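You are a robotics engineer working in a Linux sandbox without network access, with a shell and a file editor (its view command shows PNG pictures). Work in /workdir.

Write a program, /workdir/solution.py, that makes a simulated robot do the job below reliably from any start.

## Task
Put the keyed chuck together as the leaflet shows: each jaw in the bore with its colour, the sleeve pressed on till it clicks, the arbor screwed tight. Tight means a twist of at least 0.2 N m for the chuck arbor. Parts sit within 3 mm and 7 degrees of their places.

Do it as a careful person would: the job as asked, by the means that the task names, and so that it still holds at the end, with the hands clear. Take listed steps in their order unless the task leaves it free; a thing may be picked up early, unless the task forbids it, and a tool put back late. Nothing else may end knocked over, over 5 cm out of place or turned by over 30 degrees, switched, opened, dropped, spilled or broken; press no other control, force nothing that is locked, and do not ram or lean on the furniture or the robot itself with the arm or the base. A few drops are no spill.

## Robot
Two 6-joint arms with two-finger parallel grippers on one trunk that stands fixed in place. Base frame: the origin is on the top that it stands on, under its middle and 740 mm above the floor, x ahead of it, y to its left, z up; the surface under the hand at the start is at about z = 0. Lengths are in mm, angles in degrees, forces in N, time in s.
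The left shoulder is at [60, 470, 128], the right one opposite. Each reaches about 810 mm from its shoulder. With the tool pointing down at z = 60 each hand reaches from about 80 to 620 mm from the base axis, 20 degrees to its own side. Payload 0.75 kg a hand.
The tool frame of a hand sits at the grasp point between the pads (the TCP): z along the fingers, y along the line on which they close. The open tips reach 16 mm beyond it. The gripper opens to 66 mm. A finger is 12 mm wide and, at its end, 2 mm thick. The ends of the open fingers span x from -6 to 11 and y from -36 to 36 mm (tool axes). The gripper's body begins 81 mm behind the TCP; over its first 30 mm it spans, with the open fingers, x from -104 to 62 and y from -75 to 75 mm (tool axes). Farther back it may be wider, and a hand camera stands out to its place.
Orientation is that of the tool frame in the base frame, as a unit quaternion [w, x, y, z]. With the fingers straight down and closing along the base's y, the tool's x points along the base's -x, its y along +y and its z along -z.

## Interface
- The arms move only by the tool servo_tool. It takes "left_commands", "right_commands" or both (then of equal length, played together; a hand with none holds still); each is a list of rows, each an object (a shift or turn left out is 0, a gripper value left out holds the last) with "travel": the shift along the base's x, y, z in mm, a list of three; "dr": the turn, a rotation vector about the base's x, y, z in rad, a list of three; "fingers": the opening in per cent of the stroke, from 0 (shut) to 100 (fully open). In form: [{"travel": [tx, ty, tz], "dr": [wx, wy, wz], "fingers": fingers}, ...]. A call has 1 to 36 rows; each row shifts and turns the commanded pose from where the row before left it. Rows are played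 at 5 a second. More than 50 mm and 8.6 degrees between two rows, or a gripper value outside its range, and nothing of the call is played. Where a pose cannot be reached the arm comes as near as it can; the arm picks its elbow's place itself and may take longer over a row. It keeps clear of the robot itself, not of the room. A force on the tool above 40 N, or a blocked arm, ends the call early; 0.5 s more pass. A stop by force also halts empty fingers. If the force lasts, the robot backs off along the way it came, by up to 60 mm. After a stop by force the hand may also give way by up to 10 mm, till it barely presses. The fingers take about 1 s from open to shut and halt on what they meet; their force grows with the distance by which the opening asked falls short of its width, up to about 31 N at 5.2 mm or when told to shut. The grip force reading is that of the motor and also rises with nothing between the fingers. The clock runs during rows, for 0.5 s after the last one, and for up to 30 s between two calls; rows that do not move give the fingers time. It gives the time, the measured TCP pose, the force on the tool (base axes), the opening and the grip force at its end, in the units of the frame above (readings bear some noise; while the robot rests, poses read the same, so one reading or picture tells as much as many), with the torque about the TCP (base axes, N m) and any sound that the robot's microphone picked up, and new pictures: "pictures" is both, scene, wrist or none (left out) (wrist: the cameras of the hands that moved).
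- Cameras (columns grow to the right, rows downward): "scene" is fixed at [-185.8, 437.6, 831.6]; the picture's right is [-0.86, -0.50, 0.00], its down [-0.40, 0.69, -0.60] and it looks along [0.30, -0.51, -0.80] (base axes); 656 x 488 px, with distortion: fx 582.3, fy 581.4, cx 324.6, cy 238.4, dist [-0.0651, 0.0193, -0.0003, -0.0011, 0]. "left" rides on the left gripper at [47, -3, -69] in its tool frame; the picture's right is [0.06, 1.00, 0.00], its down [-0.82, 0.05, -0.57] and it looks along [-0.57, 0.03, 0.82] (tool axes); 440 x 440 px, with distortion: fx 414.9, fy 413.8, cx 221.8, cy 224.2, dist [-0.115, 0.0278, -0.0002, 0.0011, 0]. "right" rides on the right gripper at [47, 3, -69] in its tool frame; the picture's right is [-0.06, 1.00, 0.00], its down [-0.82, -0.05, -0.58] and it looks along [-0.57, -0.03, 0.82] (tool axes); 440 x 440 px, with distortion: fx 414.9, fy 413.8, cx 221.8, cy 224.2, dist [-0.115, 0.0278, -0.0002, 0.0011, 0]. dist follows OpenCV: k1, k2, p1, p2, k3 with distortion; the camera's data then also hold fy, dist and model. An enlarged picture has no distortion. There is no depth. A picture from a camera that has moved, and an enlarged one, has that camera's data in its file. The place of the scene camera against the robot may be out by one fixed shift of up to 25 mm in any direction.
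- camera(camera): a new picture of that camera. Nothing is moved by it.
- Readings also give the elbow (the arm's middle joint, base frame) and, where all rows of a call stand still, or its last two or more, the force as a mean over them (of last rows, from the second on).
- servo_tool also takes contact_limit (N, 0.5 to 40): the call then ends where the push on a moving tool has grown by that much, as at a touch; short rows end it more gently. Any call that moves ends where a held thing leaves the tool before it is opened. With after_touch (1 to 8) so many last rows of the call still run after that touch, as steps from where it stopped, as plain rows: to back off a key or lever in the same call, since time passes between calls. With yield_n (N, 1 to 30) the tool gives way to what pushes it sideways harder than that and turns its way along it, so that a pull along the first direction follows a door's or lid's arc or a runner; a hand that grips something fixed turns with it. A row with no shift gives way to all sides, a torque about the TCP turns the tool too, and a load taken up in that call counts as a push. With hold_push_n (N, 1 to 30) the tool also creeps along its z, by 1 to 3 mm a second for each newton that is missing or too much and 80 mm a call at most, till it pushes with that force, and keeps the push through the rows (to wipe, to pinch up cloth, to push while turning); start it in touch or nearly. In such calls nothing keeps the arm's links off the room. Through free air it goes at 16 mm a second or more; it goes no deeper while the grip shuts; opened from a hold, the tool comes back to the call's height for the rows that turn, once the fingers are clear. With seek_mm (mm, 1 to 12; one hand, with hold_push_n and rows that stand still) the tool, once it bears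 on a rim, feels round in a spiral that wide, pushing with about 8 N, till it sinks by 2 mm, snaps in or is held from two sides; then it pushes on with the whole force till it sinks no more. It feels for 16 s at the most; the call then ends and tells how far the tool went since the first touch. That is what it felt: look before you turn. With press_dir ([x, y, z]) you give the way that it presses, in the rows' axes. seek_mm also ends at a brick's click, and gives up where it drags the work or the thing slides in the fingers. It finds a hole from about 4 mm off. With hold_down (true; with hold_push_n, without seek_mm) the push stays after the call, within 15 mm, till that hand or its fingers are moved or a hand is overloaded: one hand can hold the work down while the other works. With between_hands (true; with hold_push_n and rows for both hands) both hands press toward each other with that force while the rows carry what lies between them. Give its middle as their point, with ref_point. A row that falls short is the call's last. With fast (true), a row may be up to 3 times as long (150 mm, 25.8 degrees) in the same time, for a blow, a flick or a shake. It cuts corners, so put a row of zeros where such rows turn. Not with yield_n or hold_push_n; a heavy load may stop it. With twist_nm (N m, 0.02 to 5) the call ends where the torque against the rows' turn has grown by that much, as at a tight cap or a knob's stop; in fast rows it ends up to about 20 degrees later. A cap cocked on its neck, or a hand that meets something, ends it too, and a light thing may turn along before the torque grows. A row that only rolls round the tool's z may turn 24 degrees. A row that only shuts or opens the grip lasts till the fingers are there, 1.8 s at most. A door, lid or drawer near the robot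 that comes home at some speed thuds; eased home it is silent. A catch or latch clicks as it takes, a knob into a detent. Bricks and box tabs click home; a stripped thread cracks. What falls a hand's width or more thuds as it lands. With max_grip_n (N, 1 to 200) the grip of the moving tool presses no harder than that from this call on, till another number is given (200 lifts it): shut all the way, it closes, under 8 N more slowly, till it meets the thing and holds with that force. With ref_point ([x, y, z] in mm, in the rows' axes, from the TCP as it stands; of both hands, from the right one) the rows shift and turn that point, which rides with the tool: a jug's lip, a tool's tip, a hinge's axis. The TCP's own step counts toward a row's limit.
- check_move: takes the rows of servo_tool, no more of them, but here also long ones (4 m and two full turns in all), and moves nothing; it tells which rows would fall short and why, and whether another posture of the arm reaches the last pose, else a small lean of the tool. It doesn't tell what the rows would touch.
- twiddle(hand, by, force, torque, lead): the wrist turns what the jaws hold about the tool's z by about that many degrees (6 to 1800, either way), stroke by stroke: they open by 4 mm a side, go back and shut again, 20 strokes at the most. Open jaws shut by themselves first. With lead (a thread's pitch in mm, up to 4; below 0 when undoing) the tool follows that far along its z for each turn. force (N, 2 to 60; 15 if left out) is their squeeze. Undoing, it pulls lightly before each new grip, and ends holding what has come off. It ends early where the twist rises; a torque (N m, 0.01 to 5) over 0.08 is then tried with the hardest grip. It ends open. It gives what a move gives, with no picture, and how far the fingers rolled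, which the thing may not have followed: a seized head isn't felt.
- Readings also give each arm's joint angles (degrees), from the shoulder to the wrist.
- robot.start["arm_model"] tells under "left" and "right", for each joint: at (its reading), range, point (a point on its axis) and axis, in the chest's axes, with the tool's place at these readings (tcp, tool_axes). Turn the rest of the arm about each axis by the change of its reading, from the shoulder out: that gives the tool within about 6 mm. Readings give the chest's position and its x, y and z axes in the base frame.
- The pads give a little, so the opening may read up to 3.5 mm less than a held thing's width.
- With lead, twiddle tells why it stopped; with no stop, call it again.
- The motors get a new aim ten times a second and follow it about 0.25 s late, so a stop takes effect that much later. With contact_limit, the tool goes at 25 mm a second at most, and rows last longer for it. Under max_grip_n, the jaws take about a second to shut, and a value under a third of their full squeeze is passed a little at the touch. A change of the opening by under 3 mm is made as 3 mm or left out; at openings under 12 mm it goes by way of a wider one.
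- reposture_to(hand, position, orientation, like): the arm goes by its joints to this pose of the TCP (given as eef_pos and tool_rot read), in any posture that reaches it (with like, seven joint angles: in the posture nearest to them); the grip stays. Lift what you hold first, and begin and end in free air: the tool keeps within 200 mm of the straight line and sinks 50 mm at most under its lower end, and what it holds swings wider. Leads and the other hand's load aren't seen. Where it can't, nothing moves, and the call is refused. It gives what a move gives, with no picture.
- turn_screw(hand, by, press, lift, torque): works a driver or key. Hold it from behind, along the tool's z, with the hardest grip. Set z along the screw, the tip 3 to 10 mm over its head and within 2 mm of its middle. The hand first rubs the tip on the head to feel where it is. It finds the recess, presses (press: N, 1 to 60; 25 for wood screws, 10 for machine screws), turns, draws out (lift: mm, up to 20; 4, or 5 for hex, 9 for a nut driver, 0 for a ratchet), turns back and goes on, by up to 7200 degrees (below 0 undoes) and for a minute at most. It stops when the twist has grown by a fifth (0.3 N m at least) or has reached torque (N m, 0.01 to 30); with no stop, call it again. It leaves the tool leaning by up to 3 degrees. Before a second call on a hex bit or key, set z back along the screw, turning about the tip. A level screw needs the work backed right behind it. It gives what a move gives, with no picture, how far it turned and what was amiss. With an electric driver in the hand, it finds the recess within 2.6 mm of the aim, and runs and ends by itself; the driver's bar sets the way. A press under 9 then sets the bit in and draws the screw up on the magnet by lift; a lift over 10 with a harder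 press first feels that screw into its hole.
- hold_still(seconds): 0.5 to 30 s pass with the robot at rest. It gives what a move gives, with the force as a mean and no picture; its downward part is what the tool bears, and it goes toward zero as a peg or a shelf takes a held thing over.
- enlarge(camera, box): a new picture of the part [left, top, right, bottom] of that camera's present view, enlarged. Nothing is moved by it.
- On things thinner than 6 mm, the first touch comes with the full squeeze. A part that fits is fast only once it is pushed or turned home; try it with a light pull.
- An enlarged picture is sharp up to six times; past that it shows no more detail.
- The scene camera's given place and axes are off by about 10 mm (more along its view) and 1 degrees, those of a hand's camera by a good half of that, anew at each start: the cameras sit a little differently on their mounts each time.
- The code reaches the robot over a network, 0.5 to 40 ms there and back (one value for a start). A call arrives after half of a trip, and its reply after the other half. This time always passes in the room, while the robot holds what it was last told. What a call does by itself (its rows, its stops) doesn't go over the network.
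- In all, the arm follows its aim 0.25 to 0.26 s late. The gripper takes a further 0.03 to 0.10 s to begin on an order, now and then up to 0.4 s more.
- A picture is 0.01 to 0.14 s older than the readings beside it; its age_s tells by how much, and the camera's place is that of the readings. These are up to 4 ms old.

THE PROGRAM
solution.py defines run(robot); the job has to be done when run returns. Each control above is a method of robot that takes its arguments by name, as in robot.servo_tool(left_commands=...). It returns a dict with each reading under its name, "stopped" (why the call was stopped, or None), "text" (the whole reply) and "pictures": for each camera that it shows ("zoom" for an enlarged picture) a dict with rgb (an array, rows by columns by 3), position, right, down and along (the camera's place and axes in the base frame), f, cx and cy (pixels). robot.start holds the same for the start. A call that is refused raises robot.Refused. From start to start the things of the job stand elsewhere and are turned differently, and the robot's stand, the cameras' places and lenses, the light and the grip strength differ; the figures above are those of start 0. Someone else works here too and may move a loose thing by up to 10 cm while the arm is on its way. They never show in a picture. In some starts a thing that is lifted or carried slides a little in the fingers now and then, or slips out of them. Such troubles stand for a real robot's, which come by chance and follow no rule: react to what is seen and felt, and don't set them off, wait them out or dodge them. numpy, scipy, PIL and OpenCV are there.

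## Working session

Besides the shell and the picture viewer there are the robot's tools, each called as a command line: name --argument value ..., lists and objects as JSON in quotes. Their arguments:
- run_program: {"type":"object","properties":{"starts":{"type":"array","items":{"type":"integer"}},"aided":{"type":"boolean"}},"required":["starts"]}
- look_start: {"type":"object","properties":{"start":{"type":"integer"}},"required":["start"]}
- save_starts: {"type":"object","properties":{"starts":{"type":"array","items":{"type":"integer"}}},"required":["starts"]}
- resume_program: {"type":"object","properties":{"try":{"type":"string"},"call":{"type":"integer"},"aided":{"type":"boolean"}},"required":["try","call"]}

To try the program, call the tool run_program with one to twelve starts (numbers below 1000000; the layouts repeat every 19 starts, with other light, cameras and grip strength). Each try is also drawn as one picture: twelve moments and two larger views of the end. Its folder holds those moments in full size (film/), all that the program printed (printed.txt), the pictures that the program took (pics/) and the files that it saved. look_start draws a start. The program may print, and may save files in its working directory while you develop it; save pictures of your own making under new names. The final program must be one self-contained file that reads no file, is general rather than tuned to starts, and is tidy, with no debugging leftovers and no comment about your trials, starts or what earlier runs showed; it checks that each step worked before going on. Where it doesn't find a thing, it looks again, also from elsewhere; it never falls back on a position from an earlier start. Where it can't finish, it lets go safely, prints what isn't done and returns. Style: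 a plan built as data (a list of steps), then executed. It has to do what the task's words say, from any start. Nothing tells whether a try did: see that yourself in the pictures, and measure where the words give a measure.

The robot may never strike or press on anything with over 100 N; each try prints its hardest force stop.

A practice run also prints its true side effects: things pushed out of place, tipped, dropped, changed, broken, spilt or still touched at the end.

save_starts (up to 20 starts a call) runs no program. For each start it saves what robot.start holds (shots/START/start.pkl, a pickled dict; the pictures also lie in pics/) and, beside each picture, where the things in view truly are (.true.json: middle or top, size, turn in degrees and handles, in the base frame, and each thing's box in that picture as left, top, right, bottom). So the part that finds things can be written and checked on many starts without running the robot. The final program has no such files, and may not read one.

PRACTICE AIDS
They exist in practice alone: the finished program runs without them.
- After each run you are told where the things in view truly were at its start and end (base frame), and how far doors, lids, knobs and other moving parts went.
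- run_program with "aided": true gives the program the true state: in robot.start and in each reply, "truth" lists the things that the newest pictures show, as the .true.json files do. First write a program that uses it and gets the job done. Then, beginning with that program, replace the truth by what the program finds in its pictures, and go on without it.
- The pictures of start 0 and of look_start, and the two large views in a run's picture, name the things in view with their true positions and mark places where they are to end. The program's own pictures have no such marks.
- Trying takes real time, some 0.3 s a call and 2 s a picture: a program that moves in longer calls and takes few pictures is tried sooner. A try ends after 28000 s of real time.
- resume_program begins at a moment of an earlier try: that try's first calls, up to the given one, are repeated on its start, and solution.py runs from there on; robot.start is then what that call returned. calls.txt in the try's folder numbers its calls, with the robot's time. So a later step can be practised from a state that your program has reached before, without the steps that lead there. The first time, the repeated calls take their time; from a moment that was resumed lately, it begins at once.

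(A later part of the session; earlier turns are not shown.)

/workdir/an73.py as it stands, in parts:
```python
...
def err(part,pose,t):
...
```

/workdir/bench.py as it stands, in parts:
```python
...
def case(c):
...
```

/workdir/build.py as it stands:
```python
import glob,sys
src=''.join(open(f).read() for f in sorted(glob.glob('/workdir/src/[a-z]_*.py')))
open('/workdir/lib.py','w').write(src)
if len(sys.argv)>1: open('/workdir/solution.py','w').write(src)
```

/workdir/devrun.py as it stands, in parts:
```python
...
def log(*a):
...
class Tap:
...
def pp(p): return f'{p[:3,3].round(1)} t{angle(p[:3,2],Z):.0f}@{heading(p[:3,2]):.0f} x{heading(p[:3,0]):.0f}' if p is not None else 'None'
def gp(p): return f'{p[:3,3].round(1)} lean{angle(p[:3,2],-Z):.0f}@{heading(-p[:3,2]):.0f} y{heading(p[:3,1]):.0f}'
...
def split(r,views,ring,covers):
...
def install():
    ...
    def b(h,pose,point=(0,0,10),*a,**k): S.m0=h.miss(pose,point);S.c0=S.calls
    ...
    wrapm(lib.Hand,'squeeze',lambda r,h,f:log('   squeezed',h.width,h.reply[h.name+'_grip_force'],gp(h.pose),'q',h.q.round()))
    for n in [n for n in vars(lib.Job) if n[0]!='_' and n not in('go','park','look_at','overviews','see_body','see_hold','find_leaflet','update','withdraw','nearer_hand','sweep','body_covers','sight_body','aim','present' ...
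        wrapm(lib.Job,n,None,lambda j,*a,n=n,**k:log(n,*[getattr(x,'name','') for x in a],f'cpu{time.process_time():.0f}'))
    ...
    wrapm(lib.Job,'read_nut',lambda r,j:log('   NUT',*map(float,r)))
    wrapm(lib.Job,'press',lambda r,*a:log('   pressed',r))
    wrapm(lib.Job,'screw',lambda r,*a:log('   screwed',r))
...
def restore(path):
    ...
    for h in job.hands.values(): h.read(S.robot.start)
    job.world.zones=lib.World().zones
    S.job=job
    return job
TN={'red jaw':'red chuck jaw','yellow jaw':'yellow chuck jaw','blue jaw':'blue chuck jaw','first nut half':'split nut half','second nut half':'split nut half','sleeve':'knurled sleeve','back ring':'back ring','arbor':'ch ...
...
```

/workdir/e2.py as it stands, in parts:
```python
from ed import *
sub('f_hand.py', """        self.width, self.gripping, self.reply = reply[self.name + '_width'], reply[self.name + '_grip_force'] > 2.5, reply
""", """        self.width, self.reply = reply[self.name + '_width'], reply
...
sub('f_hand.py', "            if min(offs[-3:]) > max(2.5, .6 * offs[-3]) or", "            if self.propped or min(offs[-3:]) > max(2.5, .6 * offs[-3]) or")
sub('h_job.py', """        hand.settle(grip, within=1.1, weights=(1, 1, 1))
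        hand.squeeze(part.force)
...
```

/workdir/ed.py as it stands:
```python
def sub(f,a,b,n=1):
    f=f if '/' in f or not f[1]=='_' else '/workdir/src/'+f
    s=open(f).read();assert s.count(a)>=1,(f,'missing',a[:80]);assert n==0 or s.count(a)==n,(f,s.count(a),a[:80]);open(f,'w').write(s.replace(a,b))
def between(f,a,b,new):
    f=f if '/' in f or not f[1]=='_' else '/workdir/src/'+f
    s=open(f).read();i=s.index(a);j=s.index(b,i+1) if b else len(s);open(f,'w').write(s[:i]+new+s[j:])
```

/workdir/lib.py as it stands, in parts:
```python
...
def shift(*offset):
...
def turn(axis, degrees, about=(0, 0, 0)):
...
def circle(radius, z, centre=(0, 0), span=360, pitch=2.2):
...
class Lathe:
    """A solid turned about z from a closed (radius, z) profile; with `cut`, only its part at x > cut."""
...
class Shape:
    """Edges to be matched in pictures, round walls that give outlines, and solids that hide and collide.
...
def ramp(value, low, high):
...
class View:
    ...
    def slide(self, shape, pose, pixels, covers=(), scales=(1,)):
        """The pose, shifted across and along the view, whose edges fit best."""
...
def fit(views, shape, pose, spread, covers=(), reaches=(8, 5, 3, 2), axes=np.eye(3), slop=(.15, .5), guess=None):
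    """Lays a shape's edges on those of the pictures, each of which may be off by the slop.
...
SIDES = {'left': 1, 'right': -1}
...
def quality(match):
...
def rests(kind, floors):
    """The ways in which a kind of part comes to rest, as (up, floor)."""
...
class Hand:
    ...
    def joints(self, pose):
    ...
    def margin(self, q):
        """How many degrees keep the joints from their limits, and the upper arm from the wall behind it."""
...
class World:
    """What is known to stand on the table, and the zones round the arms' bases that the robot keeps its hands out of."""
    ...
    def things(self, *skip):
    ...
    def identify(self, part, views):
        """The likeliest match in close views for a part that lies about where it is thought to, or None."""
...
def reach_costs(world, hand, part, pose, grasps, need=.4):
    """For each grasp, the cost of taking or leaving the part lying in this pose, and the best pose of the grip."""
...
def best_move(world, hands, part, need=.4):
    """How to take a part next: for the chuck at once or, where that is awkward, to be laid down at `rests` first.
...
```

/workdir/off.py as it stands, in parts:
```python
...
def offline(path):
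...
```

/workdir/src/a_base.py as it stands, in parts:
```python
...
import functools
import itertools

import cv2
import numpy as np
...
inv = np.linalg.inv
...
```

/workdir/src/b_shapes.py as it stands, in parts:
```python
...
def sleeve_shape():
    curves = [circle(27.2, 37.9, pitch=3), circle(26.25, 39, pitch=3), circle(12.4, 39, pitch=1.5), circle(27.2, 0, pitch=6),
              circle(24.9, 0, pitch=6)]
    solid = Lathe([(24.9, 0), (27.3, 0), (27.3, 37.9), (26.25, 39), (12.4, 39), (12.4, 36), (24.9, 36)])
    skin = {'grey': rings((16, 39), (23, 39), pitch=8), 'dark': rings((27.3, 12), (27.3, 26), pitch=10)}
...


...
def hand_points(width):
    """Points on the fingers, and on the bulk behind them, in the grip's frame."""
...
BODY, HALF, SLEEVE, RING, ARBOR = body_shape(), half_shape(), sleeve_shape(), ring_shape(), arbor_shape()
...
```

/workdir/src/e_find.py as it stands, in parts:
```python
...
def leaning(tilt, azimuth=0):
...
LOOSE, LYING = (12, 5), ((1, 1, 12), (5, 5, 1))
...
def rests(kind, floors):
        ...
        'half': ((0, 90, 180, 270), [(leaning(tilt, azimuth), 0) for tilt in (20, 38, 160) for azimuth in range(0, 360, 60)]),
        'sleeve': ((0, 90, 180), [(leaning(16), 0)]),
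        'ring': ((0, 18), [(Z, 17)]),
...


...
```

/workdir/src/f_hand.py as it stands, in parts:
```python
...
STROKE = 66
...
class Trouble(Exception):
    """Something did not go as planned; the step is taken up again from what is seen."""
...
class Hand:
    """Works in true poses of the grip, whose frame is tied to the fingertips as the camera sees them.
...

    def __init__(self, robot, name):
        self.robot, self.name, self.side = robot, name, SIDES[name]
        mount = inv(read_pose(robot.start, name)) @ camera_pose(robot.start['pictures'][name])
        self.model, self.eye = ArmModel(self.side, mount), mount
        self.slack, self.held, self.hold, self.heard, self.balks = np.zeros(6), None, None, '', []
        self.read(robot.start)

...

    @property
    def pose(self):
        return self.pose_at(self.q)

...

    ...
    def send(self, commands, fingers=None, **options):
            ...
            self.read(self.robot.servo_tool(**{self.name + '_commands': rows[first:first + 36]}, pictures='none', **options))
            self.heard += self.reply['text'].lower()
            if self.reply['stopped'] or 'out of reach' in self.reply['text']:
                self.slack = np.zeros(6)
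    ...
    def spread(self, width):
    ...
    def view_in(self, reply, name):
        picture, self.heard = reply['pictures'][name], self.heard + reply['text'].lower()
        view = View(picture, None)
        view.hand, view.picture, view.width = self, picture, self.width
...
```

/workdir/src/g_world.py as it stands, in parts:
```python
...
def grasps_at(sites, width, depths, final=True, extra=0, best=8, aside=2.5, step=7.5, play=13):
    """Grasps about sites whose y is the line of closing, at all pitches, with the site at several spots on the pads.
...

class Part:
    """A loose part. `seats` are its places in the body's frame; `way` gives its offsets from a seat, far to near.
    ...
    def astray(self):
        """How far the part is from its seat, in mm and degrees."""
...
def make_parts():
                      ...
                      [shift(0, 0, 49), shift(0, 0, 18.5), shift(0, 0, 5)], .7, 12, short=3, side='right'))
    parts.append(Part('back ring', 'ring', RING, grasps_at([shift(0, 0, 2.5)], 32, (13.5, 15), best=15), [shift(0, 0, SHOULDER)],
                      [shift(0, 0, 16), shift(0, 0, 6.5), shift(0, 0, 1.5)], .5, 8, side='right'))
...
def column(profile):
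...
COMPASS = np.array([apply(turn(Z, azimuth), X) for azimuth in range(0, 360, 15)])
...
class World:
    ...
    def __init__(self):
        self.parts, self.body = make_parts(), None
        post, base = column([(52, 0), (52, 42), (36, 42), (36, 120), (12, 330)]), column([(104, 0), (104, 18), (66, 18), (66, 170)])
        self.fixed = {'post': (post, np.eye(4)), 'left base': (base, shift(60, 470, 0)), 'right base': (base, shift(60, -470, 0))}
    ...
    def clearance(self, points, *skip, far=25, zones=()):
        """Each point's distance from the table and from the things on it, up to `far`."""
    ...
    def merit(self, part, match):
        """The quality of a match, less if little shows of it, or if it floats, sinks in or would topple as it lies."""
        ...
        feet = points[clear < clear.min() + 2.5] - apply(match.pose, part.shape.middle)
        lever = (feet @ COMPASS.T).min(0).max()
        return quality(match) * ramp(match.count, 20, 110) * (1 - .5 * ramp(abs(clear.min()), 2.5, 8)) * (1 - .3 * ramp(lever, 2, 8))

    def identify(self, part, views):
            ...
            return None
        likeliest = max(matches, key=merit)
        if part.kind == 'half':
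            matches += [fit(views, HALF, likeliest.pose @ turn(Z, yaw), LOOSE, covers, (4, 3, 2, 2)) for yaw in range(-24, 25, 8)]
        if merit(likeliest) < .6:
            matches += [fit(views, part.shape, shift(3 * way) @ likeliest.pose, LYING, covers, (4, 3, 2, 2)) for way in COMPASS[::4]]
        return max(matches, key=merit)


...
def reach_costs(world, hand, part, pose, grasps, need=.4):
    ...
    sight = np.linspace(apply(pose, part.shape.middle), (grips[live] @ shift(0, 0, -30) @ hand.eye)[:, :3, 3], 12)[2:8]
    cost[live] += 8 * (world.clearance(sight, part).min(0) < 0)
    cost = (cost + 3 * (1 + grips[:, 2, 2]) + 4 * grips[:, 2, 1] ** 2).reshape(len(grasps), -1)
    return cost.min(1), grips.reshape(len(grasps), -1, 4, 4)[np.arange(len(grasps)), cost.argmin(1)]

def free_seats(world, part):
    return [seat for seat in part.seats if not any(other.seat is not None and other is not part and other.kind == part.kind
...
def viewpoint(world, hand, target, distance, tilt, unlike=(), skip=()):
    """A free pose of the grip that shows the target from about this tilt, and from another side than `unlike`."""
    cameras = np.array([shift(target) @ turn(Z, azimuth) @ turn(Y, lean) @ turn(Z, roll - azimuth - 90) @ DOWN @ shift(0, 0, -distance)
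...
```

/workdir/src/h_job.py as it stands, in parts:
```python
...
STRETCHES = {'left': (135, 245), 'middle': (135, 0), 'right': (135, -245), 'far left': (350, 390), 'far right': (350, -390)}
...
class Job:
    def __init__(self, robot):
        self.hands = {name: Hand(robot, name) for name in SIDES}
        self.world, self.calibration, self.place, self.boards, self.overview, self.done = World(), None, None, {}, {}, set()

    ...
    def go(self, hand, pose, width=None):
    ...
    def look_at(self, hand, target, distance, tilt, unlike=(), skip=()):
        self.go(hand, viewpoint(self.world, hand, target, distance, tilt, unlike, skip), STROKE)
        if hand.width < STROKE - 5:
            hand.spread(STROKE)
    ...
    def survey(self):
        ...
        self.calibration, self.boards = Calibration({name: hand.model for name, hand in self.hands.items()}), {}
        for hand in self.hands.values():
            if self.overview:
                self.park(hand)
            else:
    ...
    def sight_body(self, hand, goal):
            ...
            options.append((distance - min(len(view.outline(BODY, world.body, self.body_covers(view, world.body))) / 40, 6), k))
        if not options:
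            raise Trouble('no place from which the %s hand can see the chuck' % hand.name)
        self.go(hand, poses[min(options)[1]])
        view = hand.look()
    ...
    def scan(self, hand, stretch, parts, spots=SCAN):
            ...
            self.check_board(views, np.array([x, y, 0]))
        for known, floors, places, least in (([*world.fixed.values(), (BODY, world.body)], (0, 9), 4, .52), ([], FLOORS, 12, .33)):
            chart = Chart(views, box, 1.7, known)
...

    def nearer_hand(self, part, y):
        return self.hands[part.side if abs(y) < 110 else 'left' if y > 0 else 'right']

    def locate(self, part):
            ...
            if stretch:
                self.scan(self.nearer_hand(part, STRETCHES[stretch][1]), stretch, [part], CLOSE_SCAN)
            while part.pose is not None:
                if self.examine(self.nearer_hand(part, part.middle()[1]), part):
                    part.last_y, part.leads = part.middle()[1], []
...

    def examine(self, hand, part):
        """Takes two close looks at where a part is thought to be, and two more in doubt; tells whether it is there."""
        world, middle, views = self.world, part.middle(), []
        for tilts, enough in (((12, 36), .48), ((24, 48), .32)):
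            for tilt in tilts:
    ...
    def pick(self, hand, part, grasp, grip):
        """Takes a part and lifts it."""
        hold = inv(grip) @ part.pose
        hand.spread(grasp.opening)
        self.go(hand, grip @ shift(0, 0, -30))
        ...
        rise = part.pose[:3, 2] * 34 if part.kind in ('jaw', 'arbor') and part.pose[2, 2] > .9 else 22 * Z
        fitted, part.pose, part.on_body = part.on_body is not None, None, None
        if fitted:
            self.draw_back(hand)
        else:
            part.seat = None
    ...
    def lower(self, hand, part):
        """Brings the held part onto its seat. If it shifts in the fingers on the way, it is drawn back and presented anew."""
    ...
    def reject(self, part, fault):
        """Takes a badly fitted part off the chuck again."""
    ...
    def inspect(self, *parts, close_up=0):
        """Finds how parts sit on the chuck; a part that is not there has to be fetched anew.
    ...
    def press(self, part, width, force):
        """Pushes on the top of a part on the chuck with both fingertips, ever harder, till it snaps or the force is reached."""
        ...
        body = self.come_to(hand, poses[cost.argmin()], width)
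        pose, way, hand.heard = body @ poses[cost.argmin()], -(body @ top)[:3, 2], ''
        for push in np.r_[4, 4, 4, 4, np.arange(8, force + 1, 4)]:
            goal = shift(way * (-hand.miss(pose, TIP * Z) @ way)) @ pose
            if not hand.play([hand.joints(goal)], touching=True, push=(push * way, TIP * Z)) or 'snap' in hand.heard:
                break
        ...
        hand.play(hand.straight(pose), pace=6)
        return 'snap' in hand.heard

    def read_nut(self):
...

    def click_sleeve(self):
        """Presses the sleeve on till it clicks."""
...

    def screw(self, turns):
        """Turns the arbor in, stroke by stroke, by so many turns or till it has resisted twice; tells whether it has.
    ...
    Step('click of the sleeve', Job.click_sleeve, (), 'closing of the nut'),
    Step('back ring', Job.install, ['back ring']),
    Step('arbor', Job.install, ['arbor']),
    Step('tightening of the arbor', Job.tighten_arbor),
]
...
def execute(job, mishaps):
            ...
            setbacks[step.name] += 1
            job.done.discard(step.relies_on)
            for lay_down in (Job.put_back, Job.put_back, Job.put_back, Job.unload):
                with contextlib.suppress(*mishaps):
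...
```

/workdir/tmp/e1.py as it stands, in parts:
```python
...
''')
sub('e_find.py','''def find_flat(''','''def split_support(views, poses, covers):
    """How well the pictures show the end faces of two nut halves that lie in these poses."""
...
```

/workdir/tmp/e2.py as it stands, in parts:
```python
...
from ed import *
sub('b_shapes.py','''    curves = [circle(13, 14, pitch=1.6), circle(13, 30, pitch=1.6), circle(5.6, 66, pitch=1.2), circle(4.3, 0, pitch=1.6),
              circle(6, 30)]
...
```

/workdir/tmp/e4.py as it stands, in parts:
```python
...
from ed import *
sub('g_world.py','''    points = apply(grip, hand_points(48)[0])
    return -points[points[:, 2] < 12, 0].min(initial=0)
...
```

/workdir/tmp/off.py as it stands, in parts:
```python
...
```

View /workdir/tmp/a.png

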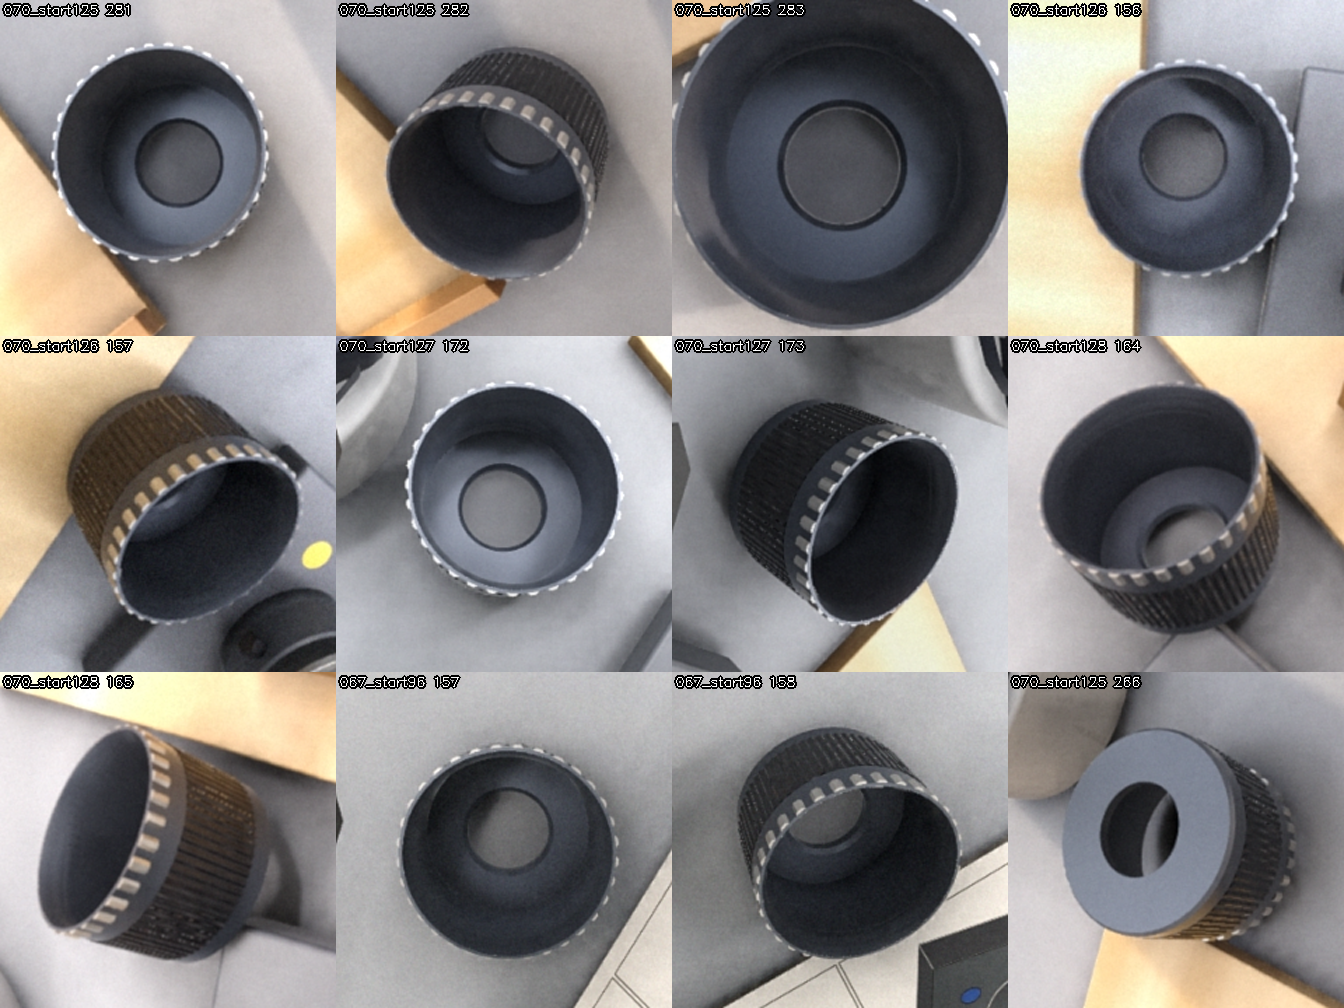

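```bash
cd /workdir; cat > an84.py <<'EOF'
from bench import *
def mk(run,v):
    call=load(f'runs/{run}/v{v[0]:03d}.pkl')['call'];ck=max(int(f.split('_')[-1][:-4]) for f in glob.glob(f'runs/{run}/ck_[0-9]*.pkl') if int(f.split('_')[-1][:-4])<=call)
    return dict(run=run,v=v,ck=ck,name='sleeve')
CS=[mk(r,v) for r,v in(('070_start125',(281,282)),('070_start126',(156,157)),('070_start127',(172,173)),('070_start128',(164,165)),('070_start128',(180,181)),('067_start96',(157,158)),('070_start125',(265,266)),('070_start125',(293,294)),('070_start126',(172,173)),('070_start127',(203,204)))]+[c for c in C if c['name']=='sleeve'][::14]
def shape(ri,rh,pi=3,po=6):
    curves=[circle(27.2,37.9,pitch=3),circle(26.25,39,pitch=3),circle(12.4,39,pitch=1.5),circle(27.2,0,pitch=po),circle(ri,0,pitch=pi)]+([circle(rh,36,pitch=1.5)] if rh else [])
    solid=Lathe([(ri,0),(27.3,0),(27.3,37.9),(26.25,39),(12.4,39),(12.4,36),(ri,36)])
    return Shape(curves,[(27.4,5,27.4,37)],[solid],(0,0,19.5),34,SLEEVE.skin)
if __name__=='__main__':
  for c in CS:
    w,part,views,middle,t=case(c);cov=w.things(part);print(c['run'],c['v'],t['tilt'],end=': ')
    for sh in(SLEEVE,shape(26.1,0),shape(26.1,13.3),shape(25.6,13),shape(26.5,13.6)):
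        r=[]
        for flip in(0,180):
            best=0
            for az in(range(0,360,60) if t['tilt']%90>5 and t['tilt']%90<85 or 80<t['tilt']<100 else [0]):
                g=shift(t['at'])@turn(Z,az)@turn(Y,t['tilt']+flip)@shift(-sh.middle);g=views[0].slide(sh,g,12,cov)
                m=fit(views,sh,g,(12,5),cov,(8,5,4,3,2,2));best=max(best,quality(m))
            r.append(best)
        print(f'{r[0]:.2f}/{r[1]:.2f}',end='  ')
    print()
EOF
python an84.py
```

```text
070_start125 (281, 282) 180: 0.45/0.53  0.55/0.50  0.57/0.50  0.49/0.52  0.51/0.52  
070_start126 (156, 157) 168: 0.57/0.52  0.65/0.52  0.61/0.52  0.58/0.52  0.59/0.53  
070_start127 (172, 173) 180: 0.48/0.47  0.52/0.47  0.54/0.47  0.53/0.47  0.50/0.46  
070_start128 (164, 165) 155: 0.50/0.40  0.52/0.41  0.49/0.41  0.50/0.40  0.49/0.41  
070_start128 (180, 181) 155: 0.52/0.42  0.62/0.43  0.58/0.43  0.54/0.42  0.54/0.44  
067_start96 (157, 158) 180: 0.49/0.53  0.54/0.53  0.52/0.53  0.48/0.53  0.49/0.48  
070_start125 (265, 266) 10: 0.83/0.41  0.83/0.52  0.83/0.46  0.82/0.40  0.83/0.46  
070_start125 (293, 294) 90: 0.64/0.65  0.59/0.60  0.59/0.60  0.60/0.58  0.57/0.59  
070_start126 (172, 173) 90: 0.66/0.67  0.68/0.67  0.65/0.64  0.69/0.69  0.60/0.63  
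070_start127 (203, 204) 90: 0.26/0.27  0.26/0.26  0.25/0.26  0.26/0.26  0.27/0.26  
063_start77 (103, 104) 0: 0.75/0.38  0.75/0.46  0.75/0.38  0.74/0.31  0.75/0.39  
065_start108 (96, 97) 0: 0.79/0.43  0.79/0.45  0.79/0.37  0.78/0.32  0.79/0.35  
068_start111 (93, 94) 0: 0.76/0.35  0.76/0.45  0.76/0.37  0.75/0.30  0.76/0.36  
```

```bash
cd /workdir; sed -i 's/for sh in(SLEEVE,shape(26.1,0),shape(26.1,13.3),shape(25.6,13),shape(26.5,13.6))/for sh in(shape(26.1,13.3,1.2),shape(26.1,13.3,1.2,12),shape(26.1,13,1.2),shape(25.9,13.3,1.2),shape(26.3,13.3,1.2),shape(26.1,12.6,1.2))/' an84.py; python an84.py
```

```text
070_start125 (281, 282) 180: 0.58/0.49  0.60/0.51  0.56/0.49  0.57/0.53  0.57/0.49  0.58/0.47  
070_start126 (156, 157) 168: 0.72/0.52  0.75/0.53  0.70/0.52  0.71/0.52  0.71/0.52  0.73/0.50  
070_start127 (172, 173) 180: 0.64/0.47  0.65/0.50  0.62/0.47  0.64/0.47  0.62/0.50  0.67/0.45  
070_start128 (164, 165) 155: 0.47/0.42  0.45/0.42  0.58/0.42  0.51/0.42  0.66/0.43  0.60/0.39  
070_start128 (180, 181) 155: 0.65/0.40  0.49/0.44  0.67/0.40  0.63/0.48  0.61/0.41  0.67/0.38  
067_start96 (157, 158) 180: 0.60/0.52  0.62/0.51  0.60/0.52  0.55/0.52  0.57/0.51  0.60/0.49  
070_start125 (265, 266) 10: 0.82/0.52  0.84/0.54  0.82/0.54  0.80/0.56  0.84/0.54  0.81/0.55  
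070_start125 (293, 294) 90: 0.57/0.57  0.56/0.58  0.56/0.57  0.55/0.56  0.57/0.57  0.56/0.57  
070_start126 (172, 173) 90: 0.63/0.66  0.67/0.66  0.65/0.65  0.69/0.68  0.65/0.65  0.66/0.65  
070_start127 (203, 204) 90: 0.27/0.28  0.28/0.28  0.27/0.27  0.28/0.26  0.25/0.25  0.27/0.27  
063_start77 (103, 104) 0: 0.74/0.42  0.75/0.43  0.74/0.45  0.73/0.42  0.75/0.44  0.72/0.44  
065_start108 (96, 97) 0: 0.79/0.43  0.79/0.43  0.79/0.43  0.78/0.40  0.79/0.44  0.77/0.43  
068_start111 (93, 94) 0: 0.76/0.41  0.77/0.42  0.76/0.41  0.76/0.39  0.76/0.42  0.75/0.41  
```

```bash
cd /workdir; cat > /tmp/e5.py <<'EOF'
import sys; sys.path.insert(0,'/workdir')
from ed import *
sub('b_shapes.py','''              circle(24.9, 0, pitch=6)]
    solid = Lathe([(24.9, 0), (27.3, 0), (27.3, 37.9), (26.25, 39), (12.4, 39), (12.4, 36), (24.9, 36)])''','''              circle(26.1, 0, pitch=1.2), circle(12.7, 36, pitch=1.5)]
    solid = Lathe([(26.1, 0), (27.3, 0), (27.3, 37.9), (26.25, 39), (12.4, 39), (12.4, 36), (26.1, 36)])''')
sub('e_find.py',"'sleeve': ((0, 90, 180), [(leaning(16), 0)]),","'sleeve': ((0, 90, 180), [(leaning(tilt), 0) for tilt in (16, 152, 166)]),")
sub('g_world.py','''        likeliest = max(matches, key=merit)
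        if part.kind == 'half':
            matches += [fit(views, HALF, likeliest.pose @ turn(Z, yaw), LOOSE, covers, (4, 3, 2, 2)) for yaw in range(-24, 25, 8)]
        if merit(likeliest) < .6:
            matches += [fit(views, part.shape, shift(3 * way) @ likeliest.pose, LYING, covers, (4, 3, 2, 2)) for way in COMPASS[::4]]
        return max(matches, key=merit)
''','''        best = max(matches, key=merit)
        if part.kind in ('half', 'sleeve'):
            best = max(best, fit(views, part.shape, best.pose @ turn(X, 180, part.shape.middle), LOOSE, covers, (4, 3, 2, 2)), key=merit)
        guesses = [(best.pose @ turn(Z, yaw), LOOSE) for yaw in range(-24, 25, 8) if part.kind == 'half']
        guesses += [(shift(3 * way) @ best.pose, LYING) for way in COMPASS[::4] if merit(best) < .6]
        return max([best, *(fit(views, part.shape, guess, spread, covers, (4, 3, 2, 2)) for guess, spread in guesses)], key=merit)
''')
sub('g_world.py','''        lever = (feet @ COMPASS.T).min(0).max()
        return quality(match) * ramp(match.count, 20, 110) * (1 - .5''','''        lever = (feet @ COMPASS.T).min(0).max()
        shown = ramp(match.count, 20, 110) * (ramp(match.paint, .3, .6) if part.kind == 'jaw' else 1)
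        return quality(match) * shown * (1 - .5''')
sub('g_world.py','''        post, base = column([(52, 0), (52, 42), (36, 42), (36, 120), (12, 330)]), column(''','''        post = column([(44, 0), (52, 14), (52, 42), (48, 52), (36, 54), (36, 120), (12, 330)])
        base = column(''')
sub('g_world.py','''class Part:''','''def ring_grasps():
    wall = [shift(11.3, 0, 2.5) @ turn(Z, flip) for flip in (-90, 90)]
    return grasps_at([shift(0, 0, 2.5)], 32, (13.5, 15), best=15) + grasps_at(wall, 9.5, (14.5,), False, 4, aside=0, play=6)


class Part:''')
sub('g_world.py',"RING, grasps_at([shift(0, 0, 2.5)], 32, (13.5, 15), best=15), [","RING, ring_grasps(), [")
sub('g_world.py','''def free_seats(''','''def safe_opening(world, part, grasp, grip):
    """The opening with which to come round a part: narrower where the fingers' backs would pass close by something."""
    room = functools.partial(world.hand_room, np.array([grip, grip @ shift(0, 0, -8)]))
    enough = min(room(grasp.width, part).min(), 1) - .3
    openings = np.linspace(grasp.opening, min(grasp.width + 7, grasp.opening), 4)
    return next((opening for opening in openings if room(opening + 5, part).min() > enough), openings[-1])


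def free_seats(''')
sub('h_job.py','''        hold = inv(grip) @ part.pose
        hand.spread(grasp.opening)''','''        hold, opening = inv(grip) @ part.pose, safe_opening(self.world, part, grasp, grip)
        hand.spread(opening)''')
sub('h_job.py','hand.spread(grasp.opening)','hand.spread(opening)')
sub('h_job.py',"12, .33))","12, .27))")
# looking
sub('g_world.py','''    """A free pose of the grip that shows the target from about this tilt, and from another side than `unlike`."""''','''    """A free pose of the grip that shows the target from about this tilt, and from another side than `unlike`; or None."""''')
sub('g_world.py','''    if not options:
        raise Trouble('no place from which the %s hand can look' % hand.name)
    return poses[min(options)[1]]''','''    return poses[min(options)[1]] if options else None''')
sub('h_job.py','''        self.go(hand, viewpoint(self.world, hand, target, distance, tilt, unlike, skip), STROKE)
''','''        pose = viewpoint(self.world, hand, target, distance, tilt, unlike, skip)
        if pose is None:
            raise Trouble('no place from which the %s hand can look' % hand.name)
        self.go(hand, pose, STROKE)
''')
sub('h_job.py','''    def nearer_hand(self, part, y):
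        return self.hands[part.side if abs(y) < 110 else 'left' if y > 0 else 'right']
''','''    def nearest_hands(self, part, y):
        """The hands, the one that is better placed for a part at this y first."""
        return sorted(self.hands.values(), key=lambda hand: -hand.side * y - 80 * (hand.name == part.side))
''')
sub('h_job.py',"self.nearer_hand(part, STRETCHES[stretch][1])","self.nearest_hands(part, STRETCHES[stretch][1])[0]")
sub('h_job.py',"if self.examine(self.nearer_hand(part, part.middle()[1]), part):","if self.examine(part):")
sub('h_job.py',"def examine(self, hand, part):","def examine(self, part):")
sub('h_job.py','''        for tilts, enough in (((12''','''        hand = next((hand for hand in self.nearest_hands(part, middle[1]) if viewpoint(world, hand, middle, 165, 12) is not None), None)
        if hand is None:
            return False
        for tilts, enough in (((12''')
# sounds
sub('a_base.py',"import itertools\n","import itertools\nimport re\n")
sub('f_hand.py',"def __init__(self, robot, name):\n        self.robot, self.name, self.side = robot, name, SIDES[name]","def __init__(self, robot, name, sounds):\n        self.robot, self.name, self.side, self.sounds = robot, name, SIDES[name], sounds")
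sub('f_hand.py',"self.slack, self.held, self.hold, self.heard, self.balks = np.zeros(6), None, None, '', []","self.slack, self.held, self.hold, self.balks = np.zeros(6), None, None, []")
sub('f_hand.py',"            self.heard += self.reply['text'].lower()\n","            self.listen(self.reply)\n")
sub('f_hand.py',"        picture, self.heard = reply['pictures'][name], self.heard + reply['text'].lower()\n","        self.listen(reply)\n        picture = reply['pictures'][name]\n")
sub('f_hand.py',"    @property\n    def pose(self):",'''    def listen(self, reply):
        """Notes the sounds of the sleeve, which snaps on and pops off."""
        self.sounds.extend(re.findall(r'\\b(?:snap|pop)\\b', reply['text'].lower()))

    @property
    def pose(self):''')
sub('h_job.py',"        self.hands = {name: Hand(robot, name) for name in SIDES}\n","        self.sounds = []\n        self.hands = {name: Hand(robot, name, self.sounds) for name in SIDES}\n")
sub('h_job.py',"        for hand in self.hands.values():\n            hand.heard = ''\n","")
sub('h_job.py',"        pose, way, hand.heard = body @ poses[cost.argmin()], -(body @ top)[:3, 2], ''\n","        pose, way, heard = body @ poses[cost.argmin()], -(body @ top)[:3, 2], len(self.sounds)\n")
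sub('h_job.py',"or 'snap' in hand.heard:","or 'snap' in self.sounds[heard:]:")
sub('h_job.py',"        return 'snap' in hand.heard\n","")
between('h_job.py','    def click_sleeve','    def screw','''    def clicked(self):
        return self.sounds[-1:] == ['snap']

    def click_sleeve(self):
        """Presses the sleeve on till it clicks."""
        sleeve = self.world.part('sleeve')
        for _ in range(3):
            if not self.clicked():
                self.press(sleeve, 38, 32)
            self.inspect(sleeve)
            if self.clicked() or sleeve.astray()[1] > 5:
                break
        if sleeve.astray()[0] > (3.5 if self.clicked() or sleeve.fast else 1):
            self.reject(sleeve, 'does not go home')
        if not self.clicked():
            print('the sleeve was pressed fully down, but no click was heard')
        sleeve.on_body = sleeve.seat

''')
sub('h_job.py',"            job.done.discard(step.relies_on)\n","            job.done.discard(step.relies_on)\n")
EOF
python /tmp/e5.py; grep -n "heard\|\.fast" src/*.py devrun.py | cut -c1-170
```

```text
src/g_world.py:66:        self.pose, self.seat, self.on_body, self.fast = None, None, None, False
src/h_job.py:381:                part.on_body, part.fast = inv(self.world.body) @ hand.pose @ hand.hold, True
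src/h_job.py:522:        pose, way, heard = body @ poses[cost.argmin()], -(body @ top)[:3, 2], len(self.sounds)
src/h_job.py:525:            if not hand.play([hand.joints(goal)], touching=True, push=(push * way, TIP * Z)) or 'snap' in self.sounds[heard:]:
src/h_job.py:603:        if sleeve.astray()[0] > (3.5 if self.clicked() or sleeve.fast else 1):
src/h_job.py:606:            print('the sleeve was pressed fully down, but no click was heard')
```

```bash
cd /workdir; cat > /tmp/e6.py <<'EOF'
import sys; sys.path.insert(0,'/workdir')
from ed import *
sub('h_job.py','''        fitted, part.pose, part.on_body = part.on_body is not None, None, None
''','''        fitted, part.pose, part.on_body = part.on_body is not None, None, None
        if part.kind == 'sleeve':
            self.sounds.clear()
''')
sub('h_job.py','''    Step('back ring', Job.install, ['back ring']),
    Step('arbor', Job.install, ['arbor']),
    Step('tightening of the arbor', Job.tighten_arbor),''','''    *(Step(name, Job.install, [name], 'click of the sleeve') for name in ('back ring', 'arbor')),
    Step('tightening of the arbor', Job.tighten_arbor, (), 'click of the sleeve'),''')
fix='''    job.world.fixed['post']=lib.World().fixed['post']
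    if not hasattr(job,'sounds'):
        job.sounds=['snap']*('click of the sleeve' in job.done)
        for h in job.hands.values(): h.sounds=job.sounds
'''
sub('/workdir/devrun.py',"    job.world.zones=lib.World().zones\n","    job.world.zones=lib.World().zones\n"+fix)
sub('/workdir/off.py',"    return job",fix+"    return job")
sub('/workdir/devrun.py',"'nearer_hand'","'nearest_hands','clicked','hand_at_chuck'")
sub('/workdir/devrun.py',"log('   pressed',r)","log('   pressed',a[0].sounds)")
EOF
python /tmp/e6.py; python build.py; cat > an85.py <<'EOF'
from an84 import *
from an73 import err
for c in CS+[dict(mk('070_start122',(110,111)),name='blue jaw'),dict(mk('070_start122',(114,115)),name='blue jaw')]+[c for c in C if c['run']=='063_start86' and c['v'][0]>110]:
    w,part,views,middle,t=case(c);part.pose=shift(middle)@shift(-part.shape.middle);m=w.identify(part,views)
    print(c['run'],c['v'],f'{w.merit(part,m):.2f}',pp(m.pose),t and (t['tilt'],np.round(err(part,m.pose,t))))
job=offline('070_start125/ck_898.pkl');w=job.world;p=w.part('back ring');m=lib.best_move(w,job.hands.values(),p);print(m.cost,m.hand.name,m.grasp.width,gp(m.grip),m.rests and pp(m.rests[0]),safe_opening(w,p,m.grasp,m.grip))
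job=offline('070_start122/ck_127.pkl' if os.path.exists('runs/070_start122/ck_127.pkl') else '070_start122/ck_128.pkl');w=job.world;p=w.part('red jaw');m=lib.best_move(w,job.hands.values(),p);print(m.cost,m.hand.name,m.grasp.width,gp(m.grip),m.rests and pp(m.rests[0]),safe_opening(w,p,m.grasp,m.grip))
EOF
ls runs/070_start122/ck*|tr '\n' ' '; python an85.py
```

```text
runs/070_start122/ck_0.pkl runs/070_start122/ck_127.pkl runs/070_start122/ck_148.pkl runs/070_start122/ck_171.pkl runs/070_start122/ck_191.pkl runs/070_start122/ck_211.pkl runs/070_start122/ck_251.pkl runs/070_start122/ck_269.pkl runs/070_start122/ck_342.pkl runs/070_start122/ck_361.pkl runs/070_start122/ck_388.pkl runs/070_start122/ck_398.pkl runs/070_start122/ck_47.pkl runs/070_start122/ck_527.pkl runs/070_start122/ck_587.pkl runs/070_start122/ck_700.pkl runs/070_start122/ck_706.pkl runs/070_start122/ck_73.pkl runs/070_start122/ck_829.pkl runs/070_start122/ck_92.pkl runs/070_start122/ck_967.pkl 070_start125 (281, 282) 0.60 [ 204.4 -102.4   40.2] t180@-155 x-50 (180, array([1., 2., 0.]))
070_start126 (156, 157) 0.70 [152.9 -61.5  44.7] t168@-91 x-86 (168, array([1., 1., 0.]))
070_start127 (172, 173) 0.64 [79.1 46.2 39.7] t180@113 x-50 (180, array([0., 1., 0.]))
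070_start128 (164, 165) 0.68 [124.2  97.4  48.2] t155@-43 x-34 (155, array([1., 2., 0.]))
070_start128 (180, 181) 0.70 [124.2  97.2  48.4] t155@-43 x-41 (155, array([1., 2., 0.]))
067_start96 (157, 158) 0.63 [270.6 -66.3  40.1] t179@-34 x-50 (180, array([2., 2., 1.]))
070_start125 (265, 266) 0.81 [ 83.1 -68.5   4.7] t9@65 x1 (10, array([0., 0., 1.]))
070_start125 (293, 294) 0.57 [ 242.6 -279.9   28.2] t90@0 x-56 (90, array([2., 1., 0.]))
070_start126 (172, 173) 0.66 [ 269.9 -356.6   27.2] t90@0 x88 (90, array([1., 1., 0.]))
070_start127 (203, 204) 0.63 [254.1 371.4  27.3] t90@30 x-67 (90, array([1., 0., 0.]))
063_start77 (103, 104) 0.73 [ 156.1 -117.5    9.2] t0@-131 x-0 (0, array([0., 1., 0.]))
065_start108 (96, 97) 0.78 [  83.6 -165.7    8.8] t0@-95 x2 (0, array([1., 0., 0.]))
068_start111 (93, 94) 0.75 [  95.7 -142.5    8.7] t0@-10 x2 (0, array([2., 0., 0.]))
070_start122 (110, 111) 0.14 [295.6  90.2  18.6] t109@94 x96 None
070_start122 (114, 115) 0.25 [298.7  97.6  16. ] t99@93 x96 None
063_start86 (111, 112) 0.58 [44.7  3.7 11.2] t177@168 x8 (180, array([3., 1., 3.]))
063_start86 (113, 114) 0.62 [44.6  3.3 10.5] t179@-148 x13 (180, array([2., 0., 1.]))
063_start86 (115, 116) 0.62 [44.5  3.5 10.2] t178@-133 x13 (180, array([2., 0., 2.]))
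063_start86 (117, 118) 0.51 [44.8  3.6 10.5] t178@-166 x13 (180, array([2., 0., 2.]))
063_start86 (119, 120) 0.60 [45.   3.2 11.5] t177@-132 x-1 (180, array([5., 1., 3.]))
17.75252447922891 left 32 [145.6 -18.6  17.6] lean15@44 y134 None 45.0
14.129577165353766 right 9 [196.8  -6.4  16.7] lean37@15 y-75 None 16.0
```

```bash
cd /workdir; cat > an86.py <<'EOF'
from off import *
job=offline('070_start125/ck_898.pkl');w=job.world;p=w.part('back ring');print(pp(w.body),pp(p.pose))
for h in job.hands.values():
  for need in(.4,-1.2,-2.5):
    c,g=reach_costs(w,h,p,p.pose,p.grasps,need);c=c+[x.cost for x in p.grasps];W=np.array([x.width for x in p.grasps])
    for wd in(32,9.5):
        k=np.where(W==wd,c,1e9).argmin();print(h.name,need,round(c[k],1),p.grasps[k].width,gp(g[k]),[w.room(g[k][None],pts,p).round(1) for pts in hand_points(round(p.grasps[k].opening))],h.margin(h.joints(g[k])).round(1))
EOF
python an86.py; sed -n 210,240p src/b_shapes.py
```

```text
[178.1  42.9   0. ] t0@0 x-39 [144.6 -19.7  -0. ] t0@114 x-46
left 0.4 500000.1 32 [145.8 -20.9  15.9] lean7@-46 y44 [array([-6.5]), array([-2.3])] -3.2
left 0.4 500004.0 9.5 [152.5 -27.8  17. ] lean0@114 y-46 [array([1.]), array([-0.7])] -4.6
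left -1.2 13.4 32 [145.6 -18.6  17.6] lean15@44 y134 [array([-0.1]), array([1.9])] 0.5
left -1.2 500004.0 9.5 [152.5 -27.8  17. ] lean0@114 y-46 [array([1.]), array([-0.7])] -4.6
left -2.5 9.6 32 [144.1 -20.   17.7] lean8@34 y124 [array([1.1]), array([3.7])] -2.1
left -2.5 12.9 9.5 [152.5 -27.9  16.8] lean8@34 y124 [array([0.3]), array([3.1])] -1.3
right 0.4 500000.1 32 [145.8 -20.9  15.9] lean7@-46 y44 [array([-6.5]), array([-2.3])] -2.1
right 0.4 500004.0 9.5 [152.5 -27.8  17. ] lean0@114 y-46 [array([1.]), array([-0.7])] -4.5
right -1.2 12.4 32 [145.1 -27.1  15.5] lean30@-86 y4 [array([-1.]), array([20.3])] -0.7
right -1.2 13.4 9.5 [138.4 -30.6  15.9] lean22@-56 y-146 [array([-0.9]), array([8.6])] 0.8
right -2.5 11.4 32 [145.  -25.4  16.3] lean22@-86 y4 [array([-0.8]), array([10.6])] -1.9
right -2.5 12.8 9.5 [141.6 -32.8  15. ] lean30@-46 y-136 [array([-1.4]), array([9.2])] 5.3


def finger_corners(width, depth, side):
    """The four corners of a finger's cross-section at a depth behind its tip."""
    inner, outer = width / 2 + .07 * depth, width / 2 + min(.25 + .376 * depth, 24)
    return np.array([(x, side * y, TIP - depth) for x in (-5.2 - .287 * depth, 5.2 + .228 * depth) for y in (inner, outer)])


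def fingers_shape(width):
    curves, solids = [], []
    for side in (1, -1):
        near, middle, far = (finger_corners(width, depth, side) for depth in (0, 30, 50))
        curves += [line(near[0], near[2], .8), line(near[0], far[0], 1.5), line(near[3], middle[3], 1.5)]
        solids.append(Wedge([(Z, near[0]), (-Z, -70 * Z), ((-1, 0, .287), near[0] - .3 * X), ((1, 0, .228), near[2] + .3 * X),
                             ((0, -side, -.07), near[0] - .3 * side * Y), ((0, side, .376), near[1] + .8 * side * Y)]))
    return Shape(curves, [], solids, (0, 0, 0), 95)


@functools.cache
def hand_points(width):
    """Points on the fingers, and on the bulk behind them, in the grip's frame."""
    fingers = []
    for side, depth in itertools.product((1, -1), (0, 3, 6, 10, 14, 19, 25, 32, 40, 50, 62, 75)):
        corners = finger_corners(width, depth, side) + np.outer([0, 1, 0, 1], side * Y) * max(0, 1.5 - depth / 4)
        fingers += [corners[:2] + share * (corners[2:] - corners[:2]) for share in np.linspace(0, 1, 3 + depth // 16)]
    bulk = [Block(-32, 30, -77, 77, -112, -72), Block(30, 66, -14, 14, -95, -62), Block(-110, -32, -30, 30, -150, -98),
            Block(-38, 38, -38, 38, -230, -112)]
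    return np.vstack(fingers), np.vstack([block.points(24) for block in bulk])


TIP = 16
```

```bash
cd /workdir; cat > /tmp/e7.py <<'EOF'
import sys; sys.path.insert(0,'/workdir')
from ed import *
sub('g_world.py',"grasps_at(wall, 9.5, (14.5,), False, 4, aside=0, play=6)","grasps_at(wall, 9.5, (14.5, 16), False, 3, aside=0, play=6)")
sub('g_world.py',"    cost[live] += 8 * (world.clearance(sight, part).min(0) < 0)\n","    cost[live] += 8 * (world.clearance(sight, part).min(0) < 0) + 12 * ramp(world.room(grips[live], hand_points(0)[1], part), 8, 1)\n")
EOF
python /tmp/e7.py; python build.py; python an86.py; python an85.py | tail -2
```

```text
[178.1  42.9   0. ] t0@0 x-39 [144.6 -19.7  -0. ] t0@114 x-46
left 0.4 500000.1 32 [145.8 -20.9  15.9] lean7@-46 y44 [array([-6.5]), array([-2.3])] -3.2
left 0.4 500003.0 9.5 [152.5 -27.8  17. ] lean0@114 y-46 [array([1.]), array([-0.7])] -4.6
left -1.2 23.9 32 [145.6 -18.6  17.6] lean15@44 y134 [array([-0.1]), array([1.9])] 0.5
left -1.2 25.5 9.5 [156.2 -22.9  17.9] lean15@54 y144 [array([-0.1]), array([2.3])] 1.0
left -2.5 16.9 32 [144.1 -20.   17.7] lean8@34 y124 [array([1.1]), array([3.7])] -2.1
left -2.5 15.8 9.5 [157.4 -20.6  17.3] lean22@-66 y24 [array([-1.7]), array([7.7])] -1.9
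right 0.4 500000.1 32 [145.8 -20.9  15.9] lean7@-46 y44 [array([-6.5]), array([-2.3])] -2.1
right 0.4 10.2 9.5 [138.7 -31.1  17.3] lean22@-56 y-146 [array([0.5]), array([9.4])] 0.8
right -1.2 12.4 32 [145.1 -27.1  15.5] lean30@-86 y4 [array([-1.]), array([20.3])] -0.7
right -1.2 9.4 9.5 [142.1 -33.3  16.3] lean30@-46 y-136 [array([-0.1]), array([9.9])] 5.4
right -2.5 11.4 32 [145.  -25.4  16.3] lean22@-86 y4 [array([-0.8]), array([10.6])] -1.9
right -2.5 9.4 9.5 [142.1 -33.3  16.3] lean30@-46 y-136 [array([-0.1]), array([9.9])] 5.4
30.083017466996964 right 9.5 [138.7 -31.1  17.3] lean22@-56 y-146 [ 260. -280.    0.] t0@63 x-0 15.5
14.129577165353766 right 9 [196.8  -6.4  16.7] lean37@15 y-75 None 16.0
```

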